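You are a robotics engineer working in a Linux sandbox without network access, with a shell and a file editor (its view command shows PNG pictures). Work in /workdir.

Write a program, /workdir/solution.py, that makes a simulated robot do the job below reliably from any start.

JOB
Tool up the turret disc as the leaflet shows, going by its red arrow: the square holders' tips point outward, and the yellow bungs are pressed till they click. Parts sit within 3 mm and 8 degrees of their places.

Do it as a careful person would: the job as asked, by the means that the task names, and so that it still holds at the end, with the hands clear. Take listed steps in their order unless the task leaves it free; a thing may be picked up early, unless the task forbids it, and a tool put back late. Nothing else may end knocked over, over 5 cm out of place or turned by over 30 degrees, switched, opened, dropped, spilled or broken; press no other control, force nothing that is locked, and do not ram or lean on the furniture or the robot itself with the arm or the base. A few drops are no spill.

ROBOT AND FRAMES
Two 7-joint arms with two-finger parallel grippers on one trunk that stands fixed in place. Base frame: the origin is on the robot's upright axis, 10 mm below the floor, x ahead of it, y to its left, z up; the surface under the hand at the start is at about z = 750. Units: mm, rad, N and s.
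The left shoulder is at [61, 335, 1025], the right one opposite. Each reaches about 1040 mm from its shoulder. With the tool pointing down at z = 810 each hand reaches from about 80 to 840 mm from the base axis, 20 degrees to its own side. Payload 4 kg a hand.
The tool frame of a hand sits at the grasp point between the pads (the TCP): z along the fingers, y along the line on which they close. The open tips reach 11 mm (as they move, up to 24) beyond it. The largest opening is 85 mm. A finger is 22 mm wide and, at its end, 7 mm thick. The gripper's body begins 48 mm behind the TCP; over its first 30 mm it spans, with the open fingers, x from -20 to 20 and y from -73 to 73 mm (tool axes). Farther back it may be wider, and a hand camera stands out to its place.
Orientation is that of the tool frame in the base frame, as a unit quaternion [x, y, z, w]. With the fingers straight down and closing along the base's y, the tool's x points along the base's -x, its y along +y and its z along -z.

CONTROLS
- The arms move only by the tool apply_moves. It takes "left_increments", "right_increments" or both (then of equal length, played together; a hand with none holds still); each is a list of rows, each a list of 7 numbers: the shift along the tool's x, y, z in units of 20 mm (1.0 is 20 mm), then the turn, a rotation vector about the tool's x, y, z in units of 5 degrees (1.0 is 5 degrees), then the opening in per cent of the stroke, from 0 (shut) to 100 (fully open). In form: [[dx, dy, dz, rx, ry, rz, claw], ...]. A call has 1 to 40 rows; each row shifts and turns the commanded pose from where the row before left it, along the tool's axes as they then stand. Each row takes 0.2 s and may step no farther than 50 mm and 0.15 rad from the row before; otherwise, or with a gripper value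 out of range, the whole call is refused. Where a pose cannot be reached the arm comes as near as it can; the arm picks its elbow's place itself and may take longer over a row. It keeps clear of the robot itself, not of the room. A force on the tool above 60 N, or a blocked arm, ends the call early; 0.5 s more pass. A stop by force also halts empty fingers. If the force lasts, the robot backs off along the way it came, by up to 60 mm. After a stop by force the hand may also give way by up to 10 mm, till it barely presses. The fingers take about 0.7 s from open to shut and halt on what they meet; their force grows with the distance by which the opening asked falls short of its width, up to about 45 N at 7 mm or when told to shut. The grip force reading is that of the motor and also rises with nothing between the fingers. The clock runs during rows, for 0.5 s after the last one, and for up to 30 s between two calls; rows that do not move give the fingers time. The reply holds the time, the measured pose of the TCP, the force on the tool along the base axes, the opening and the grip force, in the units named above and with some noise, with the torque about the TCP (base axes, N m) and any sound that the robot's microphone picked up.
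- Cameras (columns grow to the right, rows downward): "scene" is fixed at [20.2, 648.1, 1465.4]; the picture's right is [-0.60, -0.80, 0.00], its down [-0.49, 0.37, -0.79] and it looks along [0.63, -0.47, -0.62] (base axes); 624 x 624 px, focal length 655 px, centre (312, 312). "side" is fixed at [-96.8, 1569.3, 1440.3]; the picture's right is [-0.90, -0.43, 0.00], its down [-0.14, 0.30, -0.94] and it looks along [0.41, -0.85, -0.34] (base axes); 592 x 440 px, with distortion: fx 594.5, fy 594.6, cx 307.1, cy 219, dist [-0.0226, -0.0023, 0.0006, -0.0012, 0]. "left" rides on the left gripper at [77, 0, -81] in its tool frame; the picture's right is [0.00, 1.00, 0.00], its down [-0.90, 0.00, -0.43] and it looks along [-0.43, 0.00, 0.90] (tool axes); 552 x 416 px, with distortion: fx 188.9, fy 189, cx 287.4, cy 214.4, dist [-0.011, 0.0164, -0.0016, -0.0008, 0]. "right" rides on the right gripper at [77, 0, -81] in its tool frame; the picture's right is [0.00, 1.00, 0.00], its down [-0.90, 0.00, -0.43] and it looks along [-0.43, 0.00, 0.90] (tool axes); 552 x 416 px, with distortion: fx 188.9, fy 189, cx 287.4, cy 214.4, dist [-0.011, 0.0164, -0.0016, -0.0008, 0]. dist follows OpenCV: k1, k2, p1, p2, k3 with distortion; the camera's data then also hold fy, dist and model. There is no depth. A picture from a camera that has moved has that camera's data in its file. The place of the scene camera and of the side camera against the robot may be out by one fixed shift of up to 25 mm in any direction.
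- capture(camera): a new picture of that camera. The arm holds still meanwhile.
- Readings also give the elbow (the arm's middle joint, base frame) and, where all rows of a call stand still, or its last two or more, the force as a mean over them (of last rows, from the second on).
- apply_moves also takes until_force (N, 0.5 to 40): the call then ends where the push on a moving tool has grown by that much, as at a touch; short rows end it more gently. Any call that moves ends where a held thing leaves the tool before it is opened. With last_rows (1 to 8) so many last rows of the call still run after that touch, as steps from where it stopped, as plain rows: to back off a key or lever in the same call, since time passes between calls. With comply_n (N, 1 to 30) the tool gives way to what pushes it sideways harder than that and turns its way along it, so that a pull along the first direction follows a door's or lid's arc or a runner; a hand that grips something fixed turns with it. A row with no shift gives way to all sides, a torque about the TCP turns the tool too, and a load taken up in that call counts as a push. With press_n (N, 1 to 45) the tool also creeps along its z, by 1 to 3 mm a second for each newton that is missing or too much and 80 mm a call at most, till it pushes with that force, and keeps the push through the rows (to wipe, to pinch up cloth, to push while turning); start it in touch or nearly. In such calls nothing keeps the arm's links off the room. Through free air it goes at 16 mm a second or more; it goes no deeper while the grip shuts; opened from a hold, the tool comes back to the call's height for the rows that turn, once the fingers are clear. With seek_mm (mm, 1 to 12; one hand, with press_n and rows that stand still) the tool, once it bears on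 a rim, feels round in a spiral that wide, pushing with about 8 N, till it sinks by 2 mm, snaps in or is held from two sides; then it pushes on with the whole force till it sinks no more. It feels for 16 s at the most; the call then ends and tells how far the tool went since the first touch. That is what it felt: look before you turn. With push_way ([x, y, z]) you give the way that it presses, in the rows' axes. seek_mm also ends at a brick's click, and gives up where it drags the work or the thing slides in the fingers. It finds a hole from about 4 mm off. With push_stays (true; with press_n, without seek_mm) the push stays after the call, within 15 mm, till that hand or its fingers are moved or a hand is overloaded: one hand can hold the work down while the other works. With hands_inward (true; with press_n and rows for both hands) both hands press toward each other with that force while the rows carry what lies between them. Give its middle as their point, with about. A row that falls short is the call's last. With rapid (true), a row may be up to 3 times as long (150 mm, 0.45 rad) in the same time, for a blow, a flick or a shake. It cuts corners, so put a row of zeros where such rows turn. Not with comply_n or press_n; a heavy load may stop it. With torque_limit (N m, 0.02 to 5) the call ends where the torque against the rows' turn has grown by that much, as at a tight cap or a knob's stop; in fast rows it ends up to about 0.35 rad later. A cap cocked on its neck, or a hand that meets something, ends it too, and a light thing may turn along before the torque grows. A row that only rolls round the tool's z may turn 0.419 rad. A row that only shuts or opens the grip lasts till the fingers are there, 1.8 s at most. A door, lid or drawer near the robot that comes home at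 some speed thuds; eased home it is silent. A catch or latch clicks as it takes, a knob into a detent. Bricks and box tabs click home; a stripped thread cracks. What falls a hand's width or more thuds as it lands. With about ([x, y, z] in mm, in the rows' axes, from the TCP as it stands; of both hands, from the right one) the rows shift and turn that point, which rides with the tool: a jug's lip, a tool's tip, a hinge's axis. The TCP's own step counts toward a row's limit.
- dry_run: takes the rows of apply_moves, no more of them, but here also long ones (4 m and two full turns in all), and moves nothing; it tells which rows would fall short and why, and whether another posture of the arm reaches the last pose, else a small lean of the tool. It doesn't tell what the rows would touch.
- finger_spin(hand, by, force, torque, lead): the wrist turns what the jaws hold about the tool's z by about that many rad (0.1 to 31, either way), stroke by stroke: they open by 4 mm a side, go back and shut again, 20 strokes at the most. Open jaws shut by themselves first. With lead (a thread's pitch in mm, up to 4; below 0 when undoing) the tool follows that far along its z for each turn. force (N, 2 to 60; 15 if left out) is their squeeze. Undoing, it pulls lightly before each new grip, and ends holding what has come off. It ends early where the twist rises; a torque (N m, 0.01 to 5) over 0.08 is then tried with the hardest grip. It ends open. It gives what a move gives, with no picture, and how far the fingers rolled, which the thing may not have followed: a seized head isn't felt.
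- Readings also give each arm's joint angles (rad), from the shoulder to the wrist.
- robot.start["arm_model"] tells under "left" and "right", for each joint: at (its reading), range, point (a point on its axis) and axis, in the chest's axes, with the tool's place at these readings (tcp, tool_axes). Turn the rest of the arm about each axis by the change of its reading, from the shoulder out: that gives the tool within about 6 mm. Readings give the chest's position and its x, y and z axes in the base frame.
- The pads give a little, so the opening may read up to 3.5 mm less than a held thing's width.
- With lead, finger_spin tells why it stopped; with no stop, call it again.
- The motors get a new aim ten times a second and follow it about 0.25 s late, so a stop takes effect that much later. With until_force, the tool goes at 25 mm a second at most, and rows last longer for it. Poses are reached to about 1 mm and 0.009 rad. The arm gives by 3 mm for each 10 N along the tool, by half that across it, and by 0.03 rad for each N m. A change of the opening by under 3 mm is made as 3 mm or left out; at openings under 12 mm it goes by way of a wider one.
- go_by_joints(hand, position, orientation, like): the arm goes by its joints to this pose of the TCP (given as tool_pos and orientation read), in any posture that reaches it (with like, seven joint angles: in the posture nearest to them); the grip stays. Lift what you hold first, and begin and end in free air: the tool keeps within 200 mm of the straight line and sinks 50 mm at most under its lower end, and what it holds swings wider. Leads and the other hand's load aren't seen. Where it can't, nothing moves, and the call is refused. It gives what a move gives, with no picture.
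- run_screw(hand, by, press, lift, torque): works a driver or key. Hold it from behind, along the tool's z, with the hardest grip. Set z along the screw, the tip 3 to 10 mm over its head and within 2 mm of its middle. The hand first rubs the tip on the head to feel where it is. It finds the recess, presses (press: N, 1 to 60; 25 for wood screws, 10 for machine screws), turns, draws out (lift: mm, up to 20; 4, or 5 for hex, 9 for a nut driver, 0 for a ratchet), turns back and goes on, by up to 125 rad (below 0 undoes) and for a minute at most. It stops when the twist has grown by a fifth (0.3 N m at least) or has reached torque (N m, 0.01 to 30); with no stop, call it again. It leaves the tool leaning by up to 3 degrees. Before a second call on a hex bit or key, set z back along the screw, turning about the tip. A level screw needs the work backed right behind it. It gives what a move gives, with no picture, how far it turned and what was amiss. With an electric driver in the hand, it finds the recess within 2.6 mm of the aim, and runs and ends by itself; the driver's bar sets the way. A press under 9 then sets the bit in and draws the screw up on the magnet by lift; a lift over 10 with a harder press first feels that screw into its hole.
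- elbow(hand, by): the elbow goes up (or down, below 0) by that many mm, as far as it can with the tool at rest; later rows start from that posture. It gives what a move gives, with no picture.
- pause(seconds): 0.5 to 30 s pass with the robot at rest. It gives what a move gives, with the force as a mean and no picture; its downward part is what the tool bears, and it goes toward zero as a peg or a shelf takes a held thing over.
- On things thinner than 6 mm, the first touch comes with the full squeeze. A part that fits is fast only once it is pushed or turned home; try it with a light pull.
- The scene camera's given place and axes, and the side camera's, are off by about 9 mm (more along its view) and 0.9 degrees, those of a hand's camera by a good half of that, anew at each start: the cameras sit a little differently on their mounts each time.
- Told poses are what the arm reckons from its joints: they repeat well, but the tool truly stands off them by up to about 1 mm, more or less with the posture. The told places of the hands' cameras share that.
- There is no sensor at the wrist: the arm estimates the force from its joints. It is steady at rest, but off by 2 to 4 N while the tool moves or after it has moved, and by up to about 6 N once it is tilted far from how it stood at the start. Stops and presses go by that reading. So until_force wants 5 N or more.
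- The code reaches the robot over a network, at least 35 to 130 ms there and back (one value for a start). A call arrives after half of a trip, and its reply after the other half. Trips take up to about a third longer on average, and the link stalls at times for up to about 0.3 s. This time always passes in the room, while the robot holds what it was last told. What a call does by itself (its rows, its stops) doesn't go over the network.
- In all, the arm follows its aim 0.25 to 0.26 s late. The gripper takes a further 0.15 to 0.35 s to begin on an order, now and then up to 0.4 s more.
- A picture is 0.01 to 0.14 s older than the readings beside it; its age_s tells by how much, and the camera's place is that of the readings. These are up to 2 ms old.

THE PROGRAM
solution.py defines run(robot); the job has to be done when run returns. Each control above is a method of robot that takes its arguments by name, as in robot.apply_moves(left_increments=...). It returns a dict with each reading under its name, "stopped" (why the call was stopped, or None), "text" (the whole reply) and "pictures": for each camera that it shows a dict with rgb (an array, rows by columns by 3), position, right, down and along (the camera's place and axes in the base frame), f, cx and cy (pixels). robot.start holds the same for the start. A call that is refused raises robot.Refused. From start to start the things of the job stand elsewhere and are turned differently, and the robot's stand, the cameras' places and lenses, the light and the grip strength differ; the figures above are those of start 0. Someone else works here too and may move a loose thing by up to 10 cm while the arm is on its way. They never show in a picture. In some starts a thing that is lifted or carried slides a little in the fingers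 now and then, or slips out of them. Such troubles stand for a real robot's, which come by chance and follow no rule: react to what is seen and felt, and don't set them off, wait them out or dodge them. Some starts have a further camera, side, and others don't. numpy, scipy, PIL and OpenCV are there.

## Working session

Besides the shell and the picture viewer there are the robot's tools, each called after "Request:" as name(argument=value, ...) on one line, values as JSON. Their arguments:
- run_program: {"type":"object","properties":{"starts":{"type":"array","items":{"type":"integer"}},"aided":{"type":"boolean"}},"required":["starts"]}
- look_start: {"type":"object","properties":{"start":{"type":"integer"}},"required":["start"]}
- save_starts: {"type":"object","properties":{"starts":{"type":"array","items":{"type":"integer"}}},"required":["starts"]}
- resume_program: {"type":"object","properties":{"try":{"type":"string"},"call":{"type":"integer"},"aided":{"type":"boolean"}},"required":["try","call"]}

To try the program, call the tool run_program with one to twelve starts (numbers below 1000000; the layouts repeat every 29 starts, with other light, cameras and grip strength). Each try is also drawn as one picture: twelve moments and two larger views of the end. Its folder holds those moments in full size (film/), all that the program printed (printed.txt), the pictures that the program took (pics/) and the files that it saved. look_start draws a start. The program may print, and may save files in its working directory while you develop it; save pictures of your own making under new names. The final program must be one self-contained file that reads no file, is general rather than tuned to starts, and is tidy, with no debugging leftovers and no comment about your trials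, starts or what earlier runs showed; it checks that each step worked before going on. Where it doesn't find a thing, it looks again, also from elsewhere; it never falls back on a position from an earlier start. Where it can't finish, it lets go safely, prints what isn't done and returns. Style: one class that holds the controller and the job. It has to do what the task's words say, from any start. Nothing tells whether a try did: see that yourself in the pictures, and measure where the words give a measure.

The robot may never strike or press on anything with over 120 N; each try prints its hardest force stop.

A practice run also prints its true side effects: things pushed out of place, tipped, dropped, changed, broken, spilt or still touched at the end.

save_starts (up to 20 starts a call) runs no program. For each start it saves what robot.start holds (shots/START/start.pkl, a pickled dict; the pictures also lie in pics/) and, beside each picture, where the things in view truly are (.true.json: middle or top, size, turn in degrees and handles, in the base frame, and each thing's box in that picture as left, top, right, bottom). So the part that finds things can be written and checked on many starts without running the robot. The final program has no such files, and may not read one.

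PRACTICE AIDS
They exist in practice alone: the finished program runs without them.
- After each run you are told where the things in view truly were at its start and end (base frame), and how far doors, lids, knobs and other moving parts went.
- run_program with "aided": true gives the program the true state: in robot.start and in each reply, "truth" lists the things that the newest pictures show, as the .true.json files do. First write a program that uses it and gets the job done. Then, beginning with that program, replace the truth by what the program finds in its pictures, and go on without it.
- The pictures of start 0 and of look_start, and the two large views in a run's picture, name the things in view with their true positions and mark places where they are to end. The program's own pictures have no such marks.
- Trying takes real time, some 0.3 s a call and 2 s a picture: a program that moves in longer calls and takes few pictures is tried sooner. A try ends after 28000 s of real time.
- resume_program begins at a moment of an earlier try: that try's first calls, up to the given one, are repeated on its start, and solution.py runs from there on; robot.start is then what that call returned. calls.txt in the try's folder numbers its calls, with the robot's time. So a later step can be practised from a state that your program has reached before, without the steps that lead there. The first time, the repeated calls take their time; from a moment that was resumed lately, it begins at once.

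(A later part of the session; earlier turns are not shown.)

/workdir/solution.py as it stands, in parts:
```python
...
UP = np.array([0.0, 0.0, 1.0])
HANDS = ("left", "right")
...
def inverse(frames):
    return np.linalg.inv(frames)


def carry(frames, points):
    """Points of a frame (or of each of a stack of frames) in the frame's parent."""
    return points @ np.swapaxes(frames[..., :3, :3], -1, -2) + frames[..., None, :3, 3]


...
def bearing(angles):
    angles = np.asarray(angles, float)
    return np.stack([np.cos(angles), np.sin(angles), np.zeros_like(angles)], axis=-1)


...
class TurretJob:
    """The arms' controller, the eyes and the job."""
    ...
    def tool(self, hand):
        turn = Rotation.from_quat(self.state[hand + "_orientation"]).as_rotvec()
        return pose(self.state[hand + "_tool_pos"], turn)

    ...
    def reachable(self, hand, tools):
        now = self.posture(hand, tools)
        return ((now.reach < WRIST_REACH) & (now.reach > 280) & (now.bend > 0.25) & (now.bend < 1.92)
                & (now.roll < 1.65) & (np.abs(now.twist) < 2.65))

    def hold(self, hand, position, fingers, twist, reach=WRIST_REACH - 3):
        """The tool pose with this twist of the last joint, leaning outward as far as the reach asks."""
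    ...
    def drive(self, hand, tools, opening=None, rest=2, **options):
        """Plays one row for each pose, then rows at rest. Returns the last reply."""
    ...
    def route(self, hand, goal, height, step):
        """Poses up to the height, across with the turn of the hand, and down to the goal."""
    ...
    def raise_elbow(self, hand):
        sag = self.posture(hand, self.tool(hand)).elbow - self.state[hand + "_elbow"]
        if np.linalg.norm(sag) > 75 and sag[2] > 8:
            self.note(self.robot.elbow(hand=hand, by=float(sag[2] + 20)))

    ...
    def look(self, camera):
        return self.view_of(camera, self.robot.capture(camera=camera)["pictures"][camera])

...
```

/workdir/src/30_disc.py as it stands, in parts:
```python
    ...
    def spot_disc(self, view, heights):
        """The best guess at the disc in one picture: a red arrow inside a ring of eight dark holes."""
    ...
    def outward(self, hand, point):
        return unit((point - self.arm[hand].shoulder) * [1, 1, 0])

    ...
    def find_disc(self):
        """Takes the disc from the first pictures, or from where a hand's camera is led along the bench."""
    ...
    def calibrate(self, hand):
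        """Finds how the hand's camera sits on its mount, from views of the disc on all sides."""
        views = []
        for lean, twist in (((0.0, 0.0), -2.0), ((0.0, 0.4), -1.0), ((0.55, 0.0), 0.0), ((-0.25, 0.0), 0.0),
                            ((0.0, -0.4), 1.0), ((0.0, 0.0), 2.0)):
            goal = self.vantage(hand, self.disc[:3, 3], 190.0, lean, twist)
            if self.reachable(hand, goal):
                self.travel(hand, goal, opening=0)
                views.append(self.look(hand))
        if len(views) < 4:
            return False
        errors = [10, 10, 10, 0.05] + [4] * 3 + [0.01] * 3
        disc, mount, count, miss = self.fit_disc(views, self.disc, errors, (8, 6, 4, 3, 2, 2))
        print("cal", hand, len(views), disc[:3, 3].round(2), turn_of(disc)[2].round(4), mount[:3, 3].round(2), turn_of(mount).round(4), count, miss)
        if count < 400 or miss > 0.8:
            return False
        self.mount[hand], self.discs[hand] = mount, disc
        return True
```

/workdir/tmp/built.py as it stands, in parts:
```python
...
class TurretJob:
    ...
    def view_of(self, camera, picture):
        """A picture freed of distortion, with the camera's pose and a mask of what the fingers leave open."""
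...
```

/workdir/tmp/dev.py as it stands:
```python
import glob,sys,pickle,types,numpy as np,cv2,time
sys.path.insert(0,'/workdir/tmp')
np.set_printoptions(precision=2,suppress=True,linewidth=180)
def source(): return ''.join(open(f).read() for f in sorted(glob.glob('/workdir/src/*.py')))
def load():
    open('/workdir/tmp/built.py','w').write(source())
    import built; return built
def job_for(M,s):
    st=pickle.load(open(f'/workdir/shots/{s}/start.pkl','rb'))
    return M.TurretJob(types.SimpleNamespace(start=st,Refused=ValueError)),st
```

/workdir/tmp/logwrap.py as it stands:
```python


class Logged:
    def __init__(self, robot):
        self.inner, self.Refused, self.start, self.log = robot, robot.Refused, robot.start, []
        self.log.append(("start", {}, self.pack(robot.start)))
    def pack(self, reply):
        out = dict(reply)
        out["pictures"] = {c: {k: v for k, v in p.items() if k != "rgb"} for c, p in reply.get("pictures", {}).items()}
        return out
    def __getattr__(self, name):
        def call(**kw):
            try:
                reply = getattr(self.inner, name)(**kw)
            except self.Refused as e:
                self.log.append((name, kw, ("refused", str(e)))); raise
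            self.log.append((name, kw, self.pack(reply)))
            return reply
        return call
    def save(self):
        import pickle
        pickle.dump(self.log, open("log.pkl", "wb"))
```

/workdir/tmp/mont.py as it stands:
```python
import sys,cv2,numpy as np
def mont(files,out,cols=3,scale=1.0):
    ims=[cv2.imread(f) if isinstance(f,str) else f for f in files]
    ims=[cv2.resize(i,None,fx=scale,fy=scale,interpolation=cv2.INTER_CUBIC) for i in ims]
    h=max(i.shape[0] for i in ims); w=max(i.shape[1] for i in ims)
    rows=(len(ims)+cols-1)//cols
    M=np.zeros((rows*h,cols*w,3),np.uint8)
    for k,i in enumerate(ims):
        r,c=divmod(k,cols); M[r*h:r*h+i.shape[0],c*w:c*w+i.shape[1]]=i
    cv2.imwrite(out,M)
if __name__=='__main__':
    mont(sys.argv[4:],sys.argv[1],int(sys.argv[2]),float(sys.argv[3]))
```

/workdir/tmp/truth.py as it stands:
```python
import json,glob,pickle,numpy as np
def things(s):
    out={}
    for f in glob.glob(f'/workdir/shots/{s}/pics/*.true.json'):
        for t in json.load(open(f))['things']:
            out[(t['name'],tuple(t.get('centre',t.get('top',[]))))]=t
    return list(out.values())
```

View /workdir/tmp/a.png

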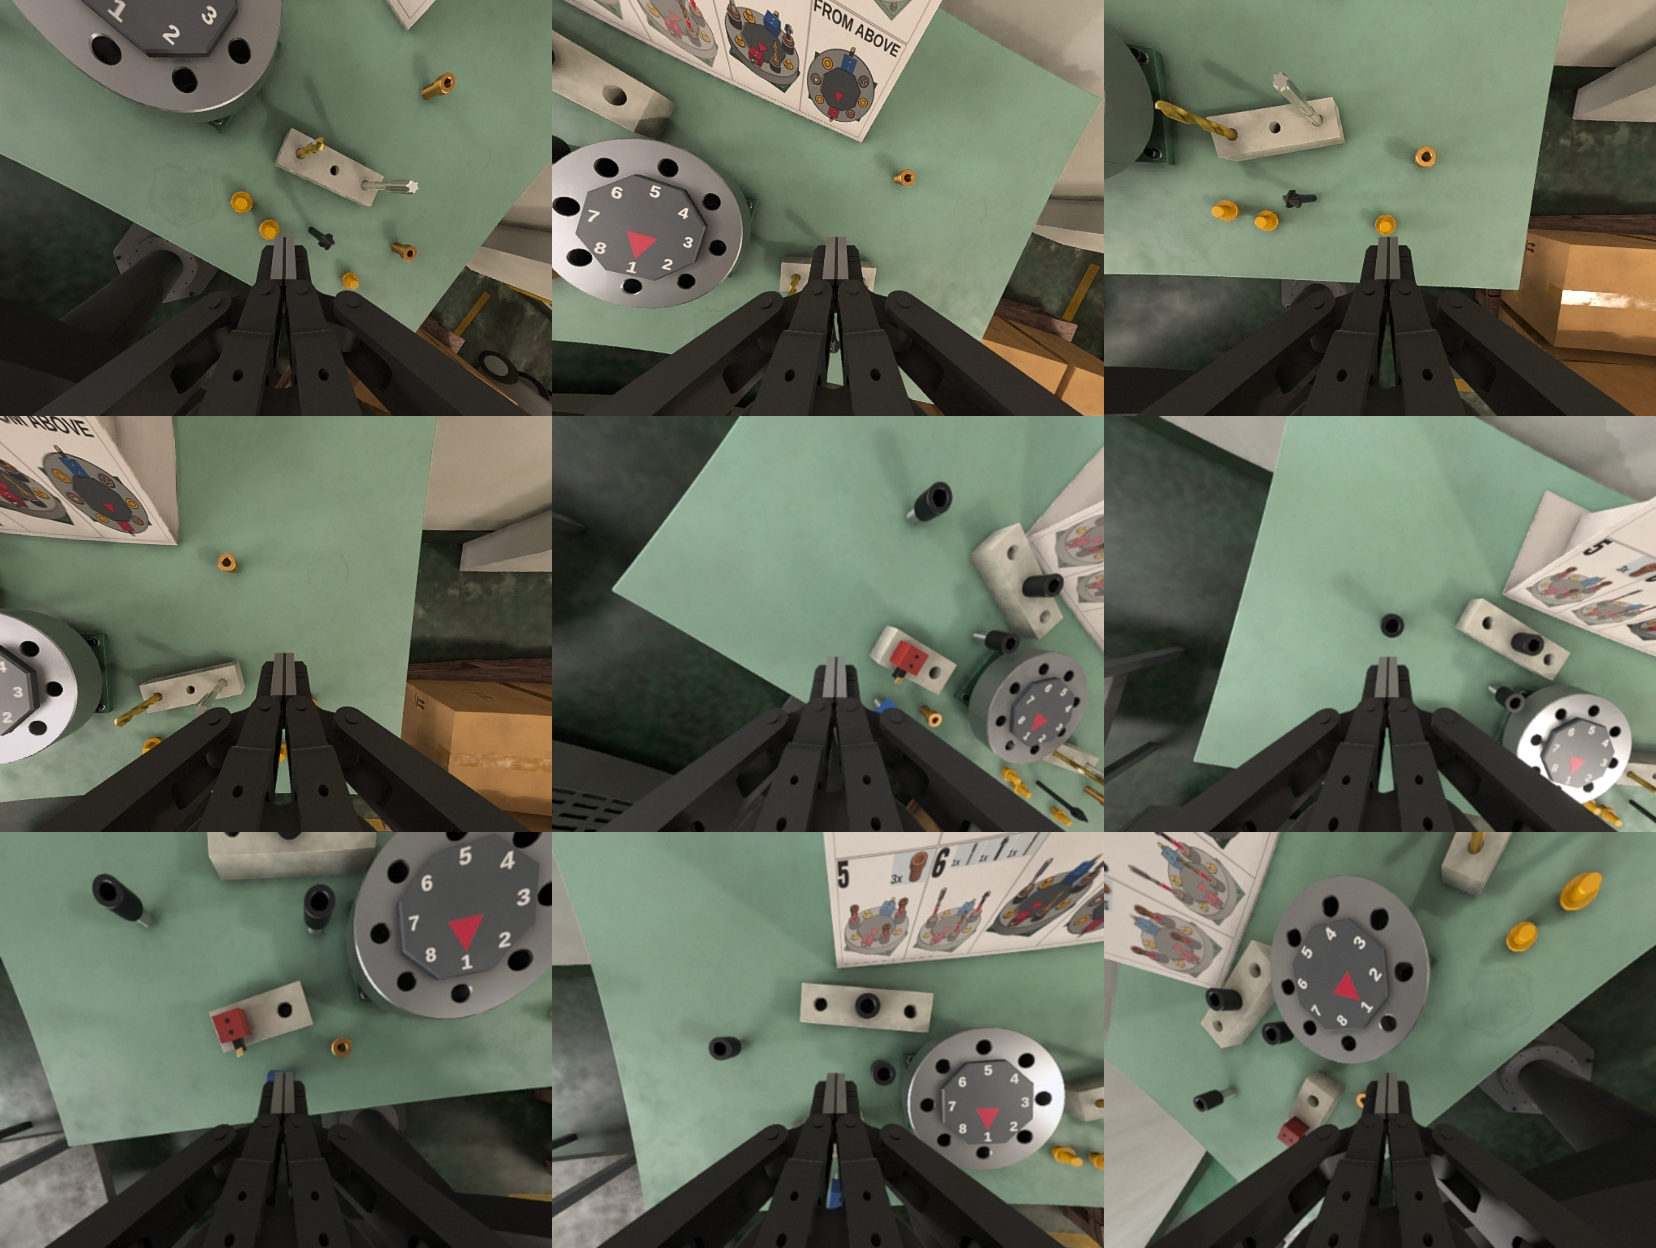

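```bash
cd /workdir && python - <<'E'
import sys,pickle; sys.path.insert(0,'tmp')
from truth import things
import dev, numpy as np, collections
M=dev.load()
names=collections.Counter()
for s in range(29):
    job,st=dev.job_for(M,s)
    T=things(s)
    d=[t for t in T if 'disc' in t['name'] or 'turret' in t['name']]
    names.update(t['name'] for t in T)
    g=max((job.spot_disc(job.view_of(c,p),np.arange(785.,835,6)) for c,p in st['pictures'].items()),key=lambda g:g[0])
    c=g[1][:3,3]
    D={h:np.linalg.norm((c-job.arm[h].shoulder)[:2]) for h in M.HANDS}
    near=min(D,key=D.get); far=max(D,key=D.get)
    P=[t for t in T if 'block' not in t['name'] and 'leaflet' not in t['name'] and 'centre' in t]
    ds=sorted([(round(np.linalg.norm((np.array(t['centre'])-job.arm[near].shoulder)[:2])),round(np.linalg.norm((np.array(t['centre'])-job.arm[far].shoulder)[:2])),t['name'].split()[-1][:5]) for t in P],reverse=True)
    print(s,round(g[0],2),near,round(D[near]),round(D[far]),len(P),ds[:4],'min',ds[-1])
print(names)
E
```

```text
0 0.89 left 574 754 14 [(903, 819, 'sleev'), (840, 586, 'sleev'), (753, 633, 'reame'), (746, 488, 'bung')] min (358, 786, 'holde')
1 0.91 right 501 859 14 [(772, 770, 'holde'), (747, 979, 'holde'), (728, 1233, 'sleev'), (651, 878, 'holde')] min (272, 793, 'bung')
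2 0.84 right 471 900 14 [(701, 970, 'holde'), (664, 832, 'holde'), (639, 964, 'holde'), (606, 1024, 'sleev')] min (304, 847, 'bung')
3 0.86 left 627 701 14 [(898, 618, 'sleev'), (837, 716, 'reame'), (807, 777, 'drill'), (742, 870, 'sleev')] min (403, 631, 'holde')
4 0.84 right 654 750 14 [(973, 818, 'holde'), (844, 764, 'holde'), (809, 861, 'count'), (772, 647, 'holde')] min (398, 793, 'bung')
5 0.86 right 639 695 14 [(831, 589, 'holde'), (796, 507, 'holde'), (781, 600, 'holde'), (720, 851, 'count')] min (381, 781, 'bung')
6 0.83 left 562 812 14 [(865, 886, 'reame'), (820, 924, 'drill'), (818, 716, 'bung'), (730, 649, 'bung')] min (326, 800, 'holde')
7 0.87 right 489 926 14 [(874, 1029, 'holde'), (735, 982, 'holde'), (610, 1051, 'sleev'), (606, 909, 'holde')] min (301, 869, 'bung')
8 0.9 right 639 725 14 [(920, 723, 'holde'), (861, 575, 'holde'), (804, 846, 'holde'), (787, 685, 'holde')] min (386, 771, 'bung')
9 0.92 right 497 836 14 [(817, 1005, 'holde'), (743, 726, 'holde'), (722, 933, 'holde'), (644, 982, 'sleev')] min (292, 741, 'bung')
10 0.81 left 655 657 14 [(882, 689, 'reame'), (853, 568, 'sleev'), (837, 735, 'drill'), (760, 841, 'count')] min (437, 595, 'holde')
11 0.86 left 461 954 14 [(729, 1018, 'sleev'), (694, 907, 'reame'), (621, 973, 'sleev'), (597, 1008, 'sleev')] min (303, 961, 'holde')
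12 0.87 right 662 697 14 [(903, 685, 'holde'), (818, 885, 'count'), (805, 429, 'holde'), (768, 984, 'reame')] min (455, 722, 'sleev')
13 0.86 right 619 825 14 [(790, 633, 'holde'), (750, 685, 'holde'), (727, 1175, 'sleev'), (717, 1036, 'count')] min (405, 742, 'bung')
14 0.83 left 562 728 14 [(933, 804, 'count'), (855, 747, 'reame'), (798, 605, 'bung'), (770, 746, 'drill')] min (316, 731, 'holde')
15 0.9 right 459 986 14 [(687, 976, 'holde'), (670, 1109, 'holde'), (597, 1112, 'sleev'), (567, 977, 'holde')] min (249, 871, 'bung')
16 0.87 left 659 702 14 [(906, 560, 'sleev'), (887, 652, 'reame'), (827, 683, 'drill'), (812, 722, 'count')] min (519, 880, 'holde')
17 0.9 left 670 732 14 [(898, 821, 'count'), (885, 674, 'reame'), (859, 736, 'drill'), (810, 571, 'sleev')] min (416, 727, 'holde')
18 0.82 right 720 742 14 [(948, 589, 'holde'), (938, 798, 'holde'), (892, 715, 'holde'), (867, 572, 'holde')] min (420, 797, 'sleev')
19 0.57 left 648 688 14 [(955, 651, 'count'), (886, 641, 'reame'), (835, 485, 'bung'), (824, 562, 'sleev')] min (383, 782, 'holde')
20 0.87 left 667 717 14 [(988, 734, 'sleev'), (872, 634, 'reame'), (832, 686, 'drill'), (816, 724, 'count')] min (440, 783, 'holde')
21 0.88 right 701 757 14 [(813, 574, 'holde'), (812, 781, 'holde'), (789, 623, 'holde'), (744, 482, 'holde')] min (446, 710, 'bung')
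22 0.8 left 531 815 14 [(789, 864, 'sleev'), (680, 649, 'reame'), (648, 526, 'bung'), (645, 839, 'sleev')] min (311, 841, 'holde')
23 0.7 left 575 778 14 [(787, 722, 'reame'), (715, 744, 'drill'), (696, 499, 'sleev'), (685, 561, 'bung')] min (348, 850, 'holde')
24 0.9 left 669 738 14 [(903, 729, 'reame'), (886, 796, 'drill'), (831, 619, 'sleev'), (827, 848, 'count')] min (405, 790, 'holde')
25 0.83 left 615 742 14 [(948, 715, 'sleev'), (823, 685, 'reame'), (784, 471, 'sleev'), (771, 730, 'drill')] min (413, 762, 'holde')
26 0.78 right 537 908 14 [(896, 1092, 'holde'), (808, 933, 'holde'), (692, 843, 'holde'), (675, 1236, 'sleev')] min (285, 867, 'bung')
27 0.83 right 701 749 14 [(906, 651, 'holde'), (834, 651, 'holde'), (792, 478, 'holde'), (789, 694, 'holde')] min (507, 836, 'bung')
28 0.76 left 719 736 14 [(917, 701, 'bung'), (899, 793, 'reame'), (888, 863, 'drill'), (849, 536, 'bung')] min (419, 671, 'holde')
Counter({'round holder': 87, 'reducing sleeve': 87, 'station bung': 87, 'roughing holder': 29, 'finishing holder': 29, 'coated drill': 29, 'countersink': 29, 'reamer': 29, 'short nylon block': 27, 'drill block': 18, 'long nylon block': 10, 'turret leaflet': 2})
```

```bash
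cd /workdir && cat > tmp/collect.py <<'E'

    def travel(self, hand, goal, opening=None):
        other = HANDS[hand == "left"]
        if other not in self.parked:
            side = 1 if other == "left" else -1
            spot = self.arm[other].shoulder + 260 * bearing(0.6 * side) + 45 * UP
            self.drive(other, self.route(other, self.hold(other, spot, -UP, 0.0), 0, 45))
            self.raise_elbow(other)
        self.parked = {other}
        r = self.drive(hand, self.route(hand, goal, 0, 45), opening=opening)
        miss = inverse(goal) @ self.tool(hand)
        odd = [k for k in r if "leant" in k or "short" in k]
        if r["stopped"] or odd or np.linalg.norm(miss[:3, 3]) > 4:
            print(hand, r["t"], goal[:3, 3].round(), "miss", np.linalg.norm(miss[:3, 3]).round(1), r["stopped"], odd)
        self.raise_elbow(hand)

    def work(self):
        self.parked, self.discs = set(), {}
        first = self.find_disc()
        for hand in (first, HANDS[first == "left"]):
            if np.linalg.norm((self.disc[:3, 3] - self.arm[hand].shoulder)[:2]) < 880 and self.calibrate(hand):
                self.disc = self.discs[first]
        stops = [(200 - 260 * (k % 2), y, 130 + 35 * (k % 2)) for k, y in enumerate(range(-450, 451, 75))]
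        plan = []
        for spot in carry(self.disc, np.array(stops, float)):
            hand = min(self.discs, key=lambda h: np.linalg.norm(spot - self.arm[h].shoulder))
            plan.append((hand, spot))
        for hand, spot in sorted(plan, key=lambda p: p[0] != hand):
            lean = np.interp(np.linalg.norm((spot - self.arm[hand].shoulder)[:2]), (330, 600), (0, 0.35))
            goal = self.hold(hand, spot, lean * self.outward(hand, spot) - UP, 0.0)
            if self.reachable(hand, goal) and goal[2, 2] < -0.5:
                self.travel(hand, goal)
                self.look(hand)
            else:
                print("skip", hand, spot.round())


def run(robot):
    robot = Logged(robot)
    try:
        TurretJob(robot).work()
    finally:
        robot.save()
E
sed -i 's/((0.55, 0.0), 0.0), ((-0.25, 0.0), 0.0)/((0.3, 0.0), 0.0), ((-0.25, 0.0), 0.0)/' src/30_disc.py
cat src/*.py tmp/collect.py tmp/logwrap.py > solution.py; python -c "import ast;ast.parse(open('solution.py').read())"
```

```text
(no output)
```

Request:
run_program(starts=[1,2,3,4,6,11])

```text
start 1: the program ran to its end; ended at 141 s after 60 calls; force stops 0; side effects: none; picture: runs/008_start1/film.png
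truly, at the start (base frame, mm): roughing holder middle [602.0, 1.0, 761.0], turned -86.0 degrees; finishing holder middle [480.0, -199.0, 761.0], turned -23.0 degrees; round holder middle [757.0, 2.0, 762.0], turned -37.0 degrees; reducing sleeve middle [654.0, -750.0, 749.0], turned -65.0 degrees; coated drill middle [629.0, -531.0, 786.0], turned -148.0 degrees; round holder middle [806.0, -304.0, 770.0], turned -123.0 degrees; reducing sleeve middle [482.0, -479.0, 749.0], turned -10.0 degrees; countersink middle [524.0, -724.0, 769.0], turned 36.0 degrees; round holder middle [707.0, -263.0, 762.0], turned 174.0 degrees; reducing sleeve middle [325.0, -578.0, 749.0], turned 97.0 degrees; reamer middle [536.0, -589.0, 792.0], turned -148.0 degrees; station bung middle [425.0, -435.0, 745.0], turned -47.0 degrees; station bung middle [316.0, -420.0, 745.0], turned 177.0 degrees; station bung middle [280.0, -528.0, 745.0], turned 122.0 degrees; short nylon block middle [639.0, -81.0, 751.0], turned -122.0 degrees; drill block middle [582.0, -560.0, 747.0], turned -148.0 degrees
truly, at the end (base frame, mm): roughing holder middle [602.0, 1.0, 761.0], turned -86.0 degrees; finishing holder middle [480.0, -199.0, 761.0], turned -23.0 degrees; round holder middle [757.0, 2.0, 762.0], turned -37.0 degrees; reducing sleeve middle [654.0, -750.0, 749.0], turned -65.0 degrees; coated drill middle [629.0, -531.0, 786.0], turned -148.0 degrees; round holder middle [806.0, -304.0, 770.0], turned -123.0 degrees; reducing sleeve middle [482.0, -479.0, 749.0], turned -10.0 degrees; countersink middle [524.0, -724.0, 769.0], turned 36.0 degrees; round holder middle [707.0, -263.0, 762.0], turned 174.0 degrees; reducing sleeve middle [325.0, -578.0, 749.0], turned 97.0 degrees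; reamer middle [536.0, -589.0, 792.0], turned -148.0 degrees; station bung middle [425.0, -435.0, 745.0], turned -47.0 degrees; station bung middle [316.0, -420.0, 745.0], turned 177.0 degrees; station bung middle [280.0, -528.0, 745.0], turned 122.0 degrees; short nylon block middle [639.0, -81.0, 751.0], turned -122.0 degrees; long nylon block middle [806.0, -304.0, 751.0], turned -123.0 degrees
cal right 6 [ 587.14 -343.38  798.5 ] 2.5634 [-2.8  -0.18  1.83] [-0.0002  0.0042  0.0129] 1020 0.23943457292504078
cal left 6 [ 586.59 -343.19  796.96] 2.5704 [-0.46  0.78 -4.21] [-0.0043  0.0106  0.0099] 951 0.28664953102028656

start 2: the program ran to its end; ended at 97 s after 45 calls; force stops 0; side effects: none; picture: runs/008_start2/film.png
truly, at the start (base frame, mm): roughing holder middle [589.0, -120.0, 781.0], turned 136.0 degrees; finishing holder middle [497.0, -272.0, 773.0], turned 169.0 degrees; round holder middle [709.0, -191.0, 782.0], turned -132.0 degrees; reducing sleeve middle [370.0, -344.0, 761.0], turned 141.0 degrees; coated drill middle [432.0, -700.0, 799.0], turned -141.0 degrees; round holder middle [761.0, -341.0, 774.0], turned -85.0 degrees; reducing sleeve middle [637.0, -516.0, 761.0], turned 103.0 degrees; countersink middle [163.0, -696.0, 781.0], turned -89.0 degrees; round holder middle [696.0, -395.0, 774.0], turned 82.0 degrees; reducing sleeve middle [593.0, -579.0, 761.0], turned 146.0 degrees; reamer middle [347.0, -770.0, 804.0], turned -141.0 degrees; station bung middle [328.0, -474.0, 758.0], turned 121.0 degrees; station bung middle [293.0, -543.0, 758.0], turned -148.0 degrees; station bung middle [292.0, -694.0, 758.0], turned -114.0 degrees; drill block middle [390.0, -735.0, 759.0], turned -141.0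 degrees; short nylon block middle [573.0, -153.0, 763.0], turned -134.0 degrees
truly, at the end (base frame, mm): roughing holder middle [589.0, -120.0, 781.0], turned 136.0 degrees; finishing holder middle [497.0, -272.0, 773.0], turned 169.0 degrees; round holder middle [709.0, -191.0, 782.0], turned -132.0 degrees; reducing sleeve middle [370.0, -344.0, 761.0], turned 141.0 degrees; coated drill middle [432.0, -700.0, 799.0], turned -141.0 degrees; round holder middle [761.0, -341.0, 774.0], turned -85.0 degrees; reducing sleeve middle [637.0, -516.0, 761.0], turned 103.0 degrees; countersink middle [163.0, -696.0, 781.0], turned -89.0 degrees; round holder middle [696.0, -395.0, 774.0], turned 82.0 degrees; reducing sleeve middle [593.0, -579.0, 761.0], turned 146.0 degrees; reamer middle [347.0, -770.0, 804.0], turned -141.0 degrees; station bung middle [328.0, -474.0, 758.0], turned 121.0 degrees; station bung middle [293.0, -543.0, 758.0], turned -148.0 degrees; station bung middle [292.0, -694.0, 758.0], turned -114.0 degrees; drill block middle [390.0, -735.0, 759.0], turned -141.0 degrees
cal right 6 [ 517.64 -453.74  809.29] 2.5324 [-3.13 -0.35 -2.23] [-0.0076 -0.0033  0.0137] 1116 0.3231388656643188

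start 3: the program ran to its end; ended at 136 s after 59 calls; force stops 0; side effects: none; picture: runs/008_start3/film.png
truly, at the start (base frame, mm): roughing holder middle [530.0, 471.0, 763.0], turned -112.0 degrees; finishing holder middle [433.0, 179.0, 763.0], turned 155.0 degrees; round holder middle [631.0, 470.0, 764.0], turned 141.0 degrees; reducing sleeve middle [781.0, 156.0, 751.0], turned -4.0 degrees; coated drill middle [779.0, -36.0, 789.0], turned -104.0 degrees; round holder middle [724.0, 331.0, 772.0], turned -56.0 degrees; reducing sleeve middle [678.0, -322.0, 751.0], turned -52.0 degrees; countersink middle [506.0, 63.0, 771.0], turned 24.0 degrees; round holder middle [624.0, 257.0, 764.0], turned -88.0 degrees; reducing sleeve middle [494.0, 111.0, 751.0], turned -39.0 degrees; reamer middle [751.0, -143.0, 794.0], turned -104.0 degrees; station bung middle [615.0, -69.0, 748.0], turned 62.0 degrees; station bung middle [522.0, -52.0, 748.0], turned 40.0 degrees; station bung middle [594.0, -128.0, 748.0], turned -78.0 degrees; short nylon block middle [510.0, 320.0, 753.0], turned -82.0 degrees; long nylon block middle [724.0, 331.0, 753.0], turned -56.0 degrees
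truly, at the end (base frame, mm): roughing holder middle [530.0, 471.0, 763.0], turned -112.0 degrees; finishing holder middle [433.0, 179.0, 763.0], turned 155.0 degrees; round holder middle [631.0, 470.0, 764.0], turned 141.0 degrees; reducing sleeve middle [781.0, 156.0, 751.0], turned -4.0 degrees; coated drill middle [779.0, -36.0, 789.0], turned -104.0 degrees; round holder middle [724.0, 331.0, 772.0], turned -56.0 degrees; reducing sleeve middle [678.0, -322.0, 751.0], turned -52.0 degrees; countersink middle [506.0, 63.0, 771.0], turned 24.0 degrees; round holder middle [624.0, 257.0, 764.0], turned -88.0 degrees; reducing sleeve middle [494.0, 111.0, 751.0], turned -39.0 degrees; reamer middle [751.0, -143.0, 794.0], turned -104.0 degrees; station bung middle [615.0, -69.0, 748.0], turned 62.0 degrees; station bung middle [522.0, -52.0, 748.0], turned 40.0 degrees; station bung middle [594.0, -128.0, 748.0], turned -78.0 degrees; drill block middle [765.0, -90.0, 749.0], turned -104.0 degrees; turret leaflet middle [943.0, 223.0, 867.0], turned -79.0 degrees
cal left 6 [638.33  85.08 799.3 ] -3.0055 [ 8.56 -2.64  4.49] [-0.0158 -0.0075 -0.0004] 1073 0.3447572139794946
cal right 6 [639.41  85.61 800.23] -3.0087 [-7.55  2.75  6.42] [-0.0002 -0.0087  0.0085] 991 0.19988204076175592

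start 4: the program ran to its end; ended at 135 s after 59 calls; force stops 0; side effects: none; picture: runs/008_start4/film.png
truly, at the start (base frame, mm): roughing holder middle [529.0, 196.0, 772.0], turned -19.0 degrees; finishing holder middle [495.0, 74.0, 772.0], turned 87.0 degrees; round holder middle [869.0, 211.0, 781.0], turned -126.0 degrees; reducing sleeve middle [533.0, -459.0, 760.0], turned 39.0 degrees; coated drill middle [674.0, -318.0, 798.0], turned -90.0 degrees; round holder middle [677.0, 135.0, 773.0], turned 16.0 degrees; reducing sleeve middle [632.0, 56.0, 760.0], turned 97.0 degrees; countersink middle [825.0, -65.0, 780.0], turned -122.0 degrees; round holder middle [788.0, 98.0, 781.0], turned -126.0 degrees; reducing sleeve middle [759.0, -249.0, 760.0], turned 171.0 degrees; reamer middle [673.0, -428.0, 803.0], turned -90.0 degrees; station bung middle [500.0, -268.0, 756.0], turned -10.0 degrees; station bung middle [600.0, -248.0, 756.0], turned 76.0 degrees; station bung middle [457.0, -356.0, 756.0], turned 53.0 degrees; short nylon block middle [608.0, 160.0, 762.0], turned -98.0 degrees; drill block middle [674.0, -373.0, 758.0], turned -90.0 degrees
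truly, at the end (base frame, mm): roughing holder middle [529.0, 196.0, 772.0], turned -19.0 degrees; finishing holder middle [495.0, 74.0, 772.0], turned 87.0 degrees; round holder middle [869.0, 211.0, 781.0], turned -126.0 degrees; reducing sleeve middle [533.0, -459.0, 760.0], turned 39.0 degrees; coated drill middle [674.0, -318.0, 798.0], turned -90.0 degrees; round holder middle [677.0, 135.0, 773.0], turned 16.0 degrees; reducing sleeve middle [632.0, 56.0, 760.0], turned 97.0 degrees; countersink middle [825.0, -65.0, 780.0], turned -122.0 degrees; round holder middle [788.0, 98.0, 781.0], turned -126.0 degrees; reducing sleeve middle [759.0, -249.0, 760.0], turned 171.0 degrees; reamer middle [673.0, -428.0, 803.0], turned -90.0 degrees; station bung middle [500.0, -268.0, 756.0], turned -10.0 degrees; station bung middle [600.0, -248.0, 756.0], turned 76.0 degrees; station bung middle [457.0, -356.0, 756.0], turned 53.0 degrees; short nylon block middle [608.0, 160.0, 762.0], turned -98.0 degrees; long nylon block middle [828.0, 155.0, 762.0], turned -126.0 degrees
cal right 6 [ 665.43 -101.08  808.46] 2.9969 [ 1.14 -7.68  1.48] [ 0.0023 -0.0049 -0.0064] 1018 0.21095346727031394
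cal left 6 [ 665.85 -100.72  808.22] 2.9978 [-4.26  1.1   5.32] [-0.0113  0.0046 -0.0073] 1046 0.22113192034299717

start 6: the program ran to its end; ended at 155 s after 71 calls; force stops 0; side effects: none; picture: runs/008_start6/film.png
truly, at the start (base frame, mm): roughing holder middle [377.0, 405.0, 780.0], turned -149.0 degrees; finishing holder middle [413.0, 345.0, 780.0], turned -149.0 degrees; round holder middle [544.0, 675.0, 773.0], turned 144.0 degrees; reducing sleeve middle [584.0, 92.0, 760.0], turned -16.0 degrees; coated drill middle [857.0, 138.0, 797.0], turned -83.0 degrees; round holder middle [428.0, 516.0, 773.0], turned -5.0 degrees; reducing sleeve middle [689.0, 140.0, 760.0], turned -172.0 degrees; countersink middle [695.0, 42.0, 780.0], turned -107.0 degrees; round holder middle [466.0, 282.0, 773.0], turned -147.0 degrees; reducing sleeve middle [525.0, 146.0, 760.0], turned -112.0 degrees; reamer middle [871.0, 28.0, 803.0], turned -83.0 degrees; station bung middle [605.0, -9.0, 756.0], turned 76.0 degrees; station bung middle [744.0, -119.0, 756.0], turned 23.0 degrees; station bung middle [661.0, -85.0, 756.0], turned -31.0 degrees; short nylon block middle [405.0, 381.0, 762.0], turned -59.0 degrees; long nylon block middle [526.0, 532.0, 762.0], turned -59.0 degrees
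truly, at the end (base frame, mm): roughing holder middle [377.0, 405.0, 780.0], turned -149.0 degrees; finishing holder middle [413.0, 345.0, 780.0], turned -149.0 degrees; round holder middle [544.0, 675.0, 773.0], turned 144.0 degrees; reducing sleeve middle [584.0, 92.0, 760.0], turned -16.0 degrees; coated drill middle [857.0, 138.0, 797.0], turned -83.0 degrees; round holder middle [428.0, 516.0, 773.0], turned -5.0 degrees; reducing sleeve middle [689.0, 140.0, 760.0], turned -172.0 degrees; countersink middle [695.0, 42.0, 780.0], turned -107.0 degrees; round holder middle [466.0, 282.0, 773.0], turned -147.0 degrees; reducing sleeve middle [525.0, 146.0, 760.0], turned -112.0 degrees; reamer middle [871.0, 28.0, 803.0], turned -83.0 degrees; station bung middle [605.0, -9.0, 756.0], turned 76.0 degrees; station bung middle [744.0, -119.0, 756.0], turned 23.0 degrees; station bung middle [661.0, -85.0, 756.0], turned -31.0 degrees; drill block middle [864.0, 83.0, 758.0], turned -83.0 degrees; turret leaflet middle [798.0, 464.0, 875.0], turned -69.0 degrees
cal left 6 [614.06 263.22 808.65] -2.5868 [ 1.48 -0.43  5.5 ] [-0.0066  0.0156 -0.0103] 999 0.21799188182812756
cal right 6 [613.75 263.31 808.64] -2.6009 [-1.87 -9.06 -5.43] [-0.0006  0.0006  0.0154] 931 0.2246085463016275
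left 153.7 [784. 104. 974.] miss 32.2 None []

start 11: the program ran to its end; ended at 96 s after 45 calls; force stops 0; side effects: none; picture: runs/008_start11/film.png
truly, at the start (base frame, mm): roughing holder middle [102.0, 630.0, 768.0], turned -17.0 degrees; finishing holder middle [308.0, 507.0, 768.0], turned -60.0 degrees; round holder middle [182.0, 811.0, 769.0], turned 112.0 degrees; reducing sleeve middle [674.0, 425.0, 756.0], turned 96.0 degrees; coated drill middle [654.0, 314.0, 794.0], turned -30.0 degrees; round holder middle [318.0, 705.0, 777.0], turned -38.0 degrees; reducing sleeve middle [787.0, 382.0, 756.0], turned -166.0 degrees; countersink middle [493.0, 338.0, 776.0], turned -80.0 degrees; round holder middle [373.0, 662.0, 777.0], turned -38.0 degrees; reducing sleeve middle [633.0, 499.0, 756.0], turned 32.0 degrees; reamer middle [750.0, 259.0, 799.0], turned -30.0 degrees; station bung middle [598.0, 413.0, 752.0], turned -12.0 degrees; station bung middle [537.0, 309.0, 752.0], turned -56.0 degrees; station bung middle [514.0, 209.0, 752.0], turned -48.0 degrees; turret leaflet middle [662.0, 738.0, 871.0], turned -38.0 degrees; long nylon block middle [318.0, 705.0, 758.0], turned -38.0 degrees
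truly, at the end (base frame, mm): roughing holder middle [102.0, 630.0, 768.0], turned -17.0 degrees; finishing holder middle [308.0, 507.0, 768.0], turned -60.0 degrees; round holder middle [182.0, 811.0, 769.0], turned 112.0 degrees; reducing sleeve middle [674.0, 425.0, 756.0], turned 96.0 degrees; coated drill middle [654.0, 314.0, 794.0], turned -30.0 degrees; round holder middle [318.0, 705.0, 777.0], turned -38.0 degrees; reducing sleeve middle [787.0, 382.0, 756.0], turned -166.0 degrees; countersink middle [493.0, 338.0, 776.0], turned -80.0 degrees; round holder middle [373.0, 662.0, 777.0], turned -38.0 degrees; reducing sleeve middle [633.0, 499.0, 756.0], turned 32.0 degrees; reamer middle [750.0, 259.0, 799.0], turned -30.0 degrees; station bung middle [598.0, 413.0, 752.0], turned -12.0 degrees; station bung middle [537.0, 309.0, 752.0], turned -56.0 degrees; station bung middle [514.0, 209.0, 752.0], turned -48.0 degrees; drill block middle [702.0, 286.0, 754.0], turned -30.0 degrees
cal left 6 [486.32 515.1  804.38] -2.3198 [2.92 4.43 0.85] [0.0002 0.0003 0.0046] 930 0.2304515181723702
```

```bash
cd /workdir && python - <<'E'
import pickle,numpy as np
L=pickle.load(open('runs/008_start6/log.pkl','rb'))
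for i,(n,kw,r) in enumerate(L[-16:]):
    if n=='capture': continue
    print(n,{k:(len(v) if isinstance(v,list) else v) for k,v in kw.items()},r['t'],r['left_tool_pos'],r['left_joint angles'],r['left_elbow'],r['right_tool_pos'],r['right_elbow'])
print(L[-2][2]['text'][:900])
print(L[-3][2]['text'][:900])
E
python tmp/mont.py tmp/a.png 4 0.7 $(ls runs/008_start6/pics/*.png | tail -13)
```

```text
apply_moves {'left_increments': 10} 137.2 [625.0, 358.4, 972.7] [2.632, -0.534, 2.498, 1.546, 0.424, 0.892, -0.293] [252.1, 418.1, 1388.8] [273.3, -475.0, 1068.1] [3.0, -326.0, 1441.9]
elbow {'hand': 'left', 'by': 30.969440111729227} 138.5 [624.9, 358.3, 972.9] [2.731, -0.503, 2.665, 1.543, 0.302, 0.867, -0.194] [250.0, 394.1, 1395.1] [273.3, -475.0, 1068.1] [3.0, -326.0, 1441.9]
apply_moves {'left_increments': 10} 141.2 [442.4, 157.8, 938.4] [2.834, -0.424, 2.227, 1.895, 0.438, 0.909, -0.38] [226.1, 365.9, 1410.1] [273.3, -475.0, 1068.1] [3.0, -326.0, 1441.9]
elbow {'hand': 'left', 'by': 35.65135117093723} 142.7 [442.5, 157.9, 938.7] [3.04, -0.347, 2.539, 1.89, 0.255, 0.866, -0.195] [200.9, 327.0, 1422.1] [273.3, -475.0, 1068.1] [3.0, -326.0, 1441.9]
apply_moves {'left_increments': 10} 145.4 [703.8, 230.9, 972.9] [2.882, -0.728, 2.421, 1.264, 0.576, 0.998, -0.332] [332.1, 385.0, 1342.1] [273.3, -475.0, 1068.1] [3.0, -326.0, 1441.9]
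elbow {'hand': 'left', 'by': 40.27423505243564} 146.9 [703.9, 230.5, 972.9] [3.047, -0.661, 2.766, 1.257, 0.281, 0.935, -0.141] [316.9, 337.1, 1358.0] [273.3, -475.0, 1068.1] [3.0, -326.0, 1441.9]
apply_moves {'left_increments': 10} 149.7 [521.5, 29.9, 938.6] [3.061, -0.674, 2.135, 1.649, 0.773, 0.927, -0.586] [319.1, 335.8, 1357.0] [273.2, -475.1, 1068.1] [3.0, -326.0, 1441.9]
elbow {'hand': 'left', 'by': 60.25975079378509} 150.6 [521.6, 29.9, 938.7] [3.061, -0.674, 2.135, 1.649, 0.773, 0.927, -0.586] [319.1, 335.8, 1357.0] [273.2, -475.1, 1068.1] [3.0, -326.0, 1441.9]
apply_moves {'left_increments': 10} 153.7 [752.7, 95.9, 968.6] [3.063, -1.201, 1.58, 0.853, 1.431, 1.513, -0.469] [450.0, 349.0, 1183.0] [273.3, -475.0, 1068.0] [3.0, -326.0, 1441.9]
elbow {'hand': 'left', 'by': 135.70068820872416} 154.8 [752.6, 96.0, 968.9] [3.061, -1.162, 1.679, 0.857, 1.335, 1.463, -0.459] [443.0, 347.8, 1198.0] [273.3, -475.0, 1068.1] [3.0, -326.0, 1441.9]
t: 154.8
left_tool_pos: [752.6, 96.0, 968.9]
left_orientation: [0.974, -0.16, 0.161, 0.026]
left_ft_force: [-0.6, -0.9, 0.0]
left_torque: [0.05, -0.12, -0.01]
left_gripper_width: 0.0
left_finger_force: 37.9
left_joint angles: [3.061, -1.162, 1.679, 0.857, 1.335, 1.463, -0.459]
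left_elbow: [443.0, 347.8, 1198.0]
left hand out of reach, approached as far as the arm can: row 1
right_tool_pos: [273.3, -475.0, 1068.1]
right_orientation: [0.955, -0.296, 0.002, -0.003]
right_ft_force: [1.7, -0.8, 1.5]
right_torque: [0.08, 0.29, 0.01]
right_gripper_width: 0.0
right_finger_force: 38.1
right_joint angles: [-0.175, -0.14, 0.37, 1.909, 0.045, 1.361, -0.07]
right_elbow: [3.0, -326.0, 1441.9]
chest position: [0.1, 0.0, 1024.7]
chest axes: [[1.0, 0.0, 0.0], [0.0, 1.0, 0.0], [0.0, 0.0, 1.0]]
t: 153.7
left_tool_pos: [752.7, 95.9, 968.6]
left_orientation: [0.974, -0.16, 0.161, 0.026]
left_ft_force: [-1.9, 0.5, -0.4]
left_torque: [-0.15, -0.29, -0.12]
left_gripper_width: 0.0
left_finger_force: 37.5
left_joint angles: [3.063, -1.201, 1.58, 0.853, 1.431, 1.513, -0.469]
left_elbow: [450.0, 349.0, 1183.0]
left hand out of reach, approached as far as the arm can: row 7 (row 7: joint 1 at its end (1 is at the shoulder); short by 31.0 mm and 0.017 rad)
right_tool_pos: [273.3, -475.0, 1068.0]
right_orientation: [0.955, -0.296, 0.002, -0.003]
right_ft_force: [1.6, -0.9, 1.5]
right_torque: [0.08, 0.28, 0.01]
right_gripper_width: 0.0
right_finger_force: 37.7
right_joint angles: [-0.175, -0.14, 0.37, 1.909, 0.045, 1.361, -0.07]
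right_elbow: [3.0, -326.0, 1441.9]
left joints allow a turn about the tool's z of: [3.491, -2.618]
chest position: [0.1, 0.0, 1024.7]
chest axes: [[1.0, 0.0, 0.0], 
```

View /workdir/tmp/a.png

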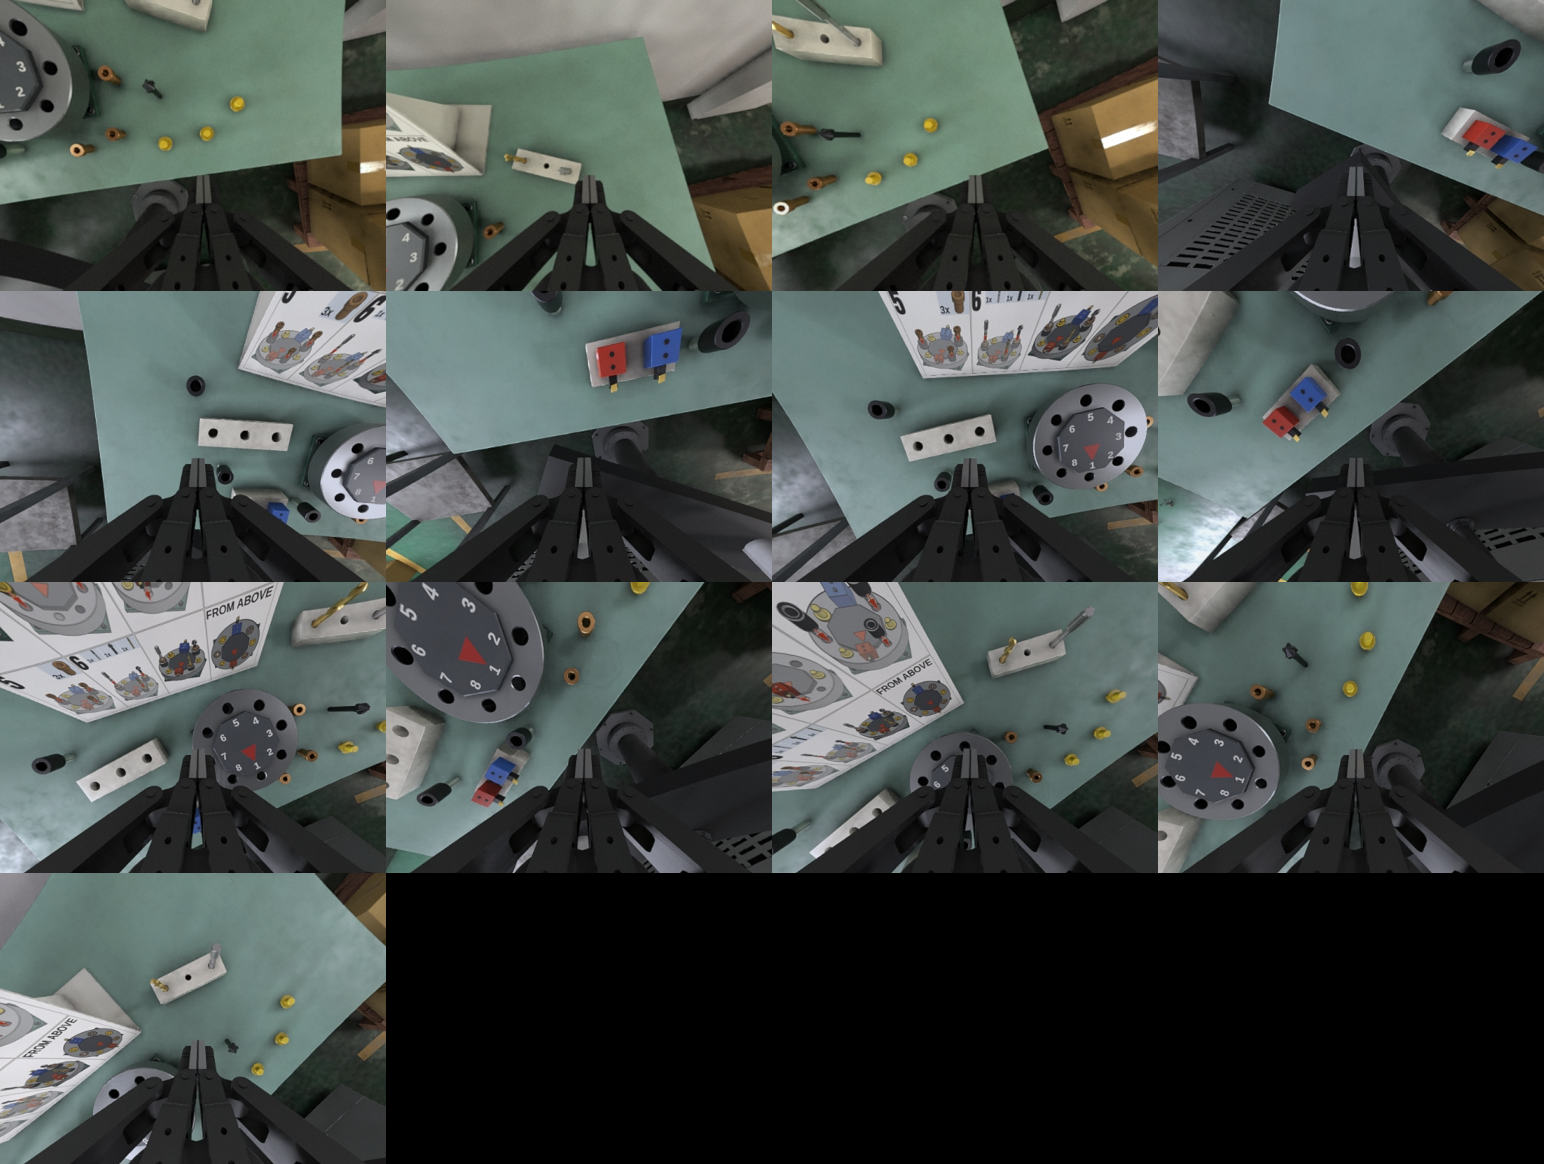

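```bash
cd /workdir && python - <<'E'
import pickle,numpy as np
L=pickle.load(open('runs/008_start6/log.pkl','rb'))
for i,(n,kw,r) in enumerate(L[-32:-15]):
    if n=='capture': continue
    print(n,{k:(len(v) if isinstance(v,list) else v) for k,v in kw.items()},r['t'],r['left_tool_pos'],r['left_joint angles'],r['left_elbow'])
m=L[0][2]['arm_model']['left']
print(np.round(m['range'],2).tolist()); print(np.round(m['point']).tolist())
import glob
for f in sorted(glob.glob('runs/008*/log.pkl')):
    L=pickle.load(open(f,'rb'))
    print(f,sum(n=='elbow' for n,_,_ in L),[np.round(np.abs([r[h+'_joint angles'] for n,_,r in L if n!='capture']).max(0),1).tolist() for h in ('left','right')])
E
```

```text
apply_moves {'right_increments': 10} 113.2 [274.8, 476.5, 1067.0] [1.826, 0.164, 2.625, 1.915, -0.087, 1.368, 0.223] [59.1, 256.0, 1439.0]
apply_moves {'right_increments': 10} 116.0 [274.8, 476.5, 1067.0] [1.826, 0.164, 2.625, 1.915, -0.087, 1.368, 0.223] [59.1, 256.0, 1439.0]
apply_moves {'right_increments': 17} 120.1 [274.8, 476.5, 1067.0] [1.824, 0.164, 2.625, 1.915, -0.087, 1.368, 0.223] [59.1, 256.0, 1439.0]
apply_moves {'left_increments': 7} 122.1 [206.7, 540.6, 938.8] [1.6, -0.016, 2.646, 2.236, 0.01, 0.894, 0.086] [76.8, 333.0, 1445.7]
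apply_moves {'left_increments': 10} 124.9 [467.3, 613.6, 973.0] [2.019, -0.424, 2.485, 1.691, 0.34, 0.92, -0.251] [148.0, 474.9, 1410.0]
apply_moves {'left_increments': 10} 127.7 [284.8, 413.1, 939.2] [1.803, 0.058, 2.281, 2.281, -0.052, 0.902, 0.162] [69.1, 297.8, 1444.9]
apply_moves {'left_increments': 10} 130.4 [545.6, 485.9, 972.7] [2.269, -0.469, 2.388, 1.665, 0.428, 0.932, -0.321] [193.1, 462.9, 1401.8]
elbow {'hand': 'left', 'by': 32.473966511841354} 131.8 [545.6, 485.8, 972.8] [2.403, -0.426, 2.602, 1.66, 0.29, 0.901, -0.199] [197.9, 431.9, 1409.1]
apply_moves {'left_increments': 10} 134.5 [363.8, 285.4, 938.7] [2.487, -0.188, 2.3, 2.108, 0.173, 0.922, -0.136] [127.8, 362.0, 1439.3]
[[-3.05, 3.05], [-2.2, 2.2], [-3.05, 3.05], [0.03, 2.53], [-3.05, 3.05], [-2.04, 2.04], [-3.05, 3.05]]
[[60.0, 330.0, -128.0], [64.0, 327.0, 0.0], [158.0, 437.0, 153.0], [244.0, 548.0, 310.0], [376.0, 390.0, 343.0], [445.0, 311.0, 357.0], [445.0, 311.0, 190.0]]
runs/008_start1/log.pkl 1 [[1.2, 1.2, 0.5, 2.0, 0.4, 1.4, 2.2], [0.8, 1.1, 1.1, 2.3, 0.5, 1.5, 2.5]]
runs/008_start11/log.pkl 2 [[1.2, 0.9, 0.7, 2.3, 0.4, 1.5, 2.5], [0.9, 0.5, 0.7, 1.9, 0.1, 1.5, 2.3]]
runs/008_start2/log.pkl 1 [[0.7, 0.8, 0.6, 1.9, 0.1, 1.8, 2.4], [1.2, 0.9, 0.6, 2.2, 0.4, 1.4, 2.3]]
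runs/008_start3/log.pkl 1 [[0.7, 1.1, 1.1, 2.0, 0.4, 1.8, 2.7], [0.9, 1.2, 0.7, 1.9, 0.6, 1.6, 2.4]]
runs/008_start4/log.pkl 1 [[0.9, 1.2, 0.5, 1.9, 0.4, 1.5, 2.5], [0.8, 1.1, 1.4, 2.0, 0.7, 1.8, 2.5]]
runs/008_start6/log.pkl 13 [[3.1, 1.2, 2.8, 2.3, 1.4, 1.7, 2.3], [1.1, 1.2, 0.5, 1.9, 0.4, 1.5, 2.4]]
```

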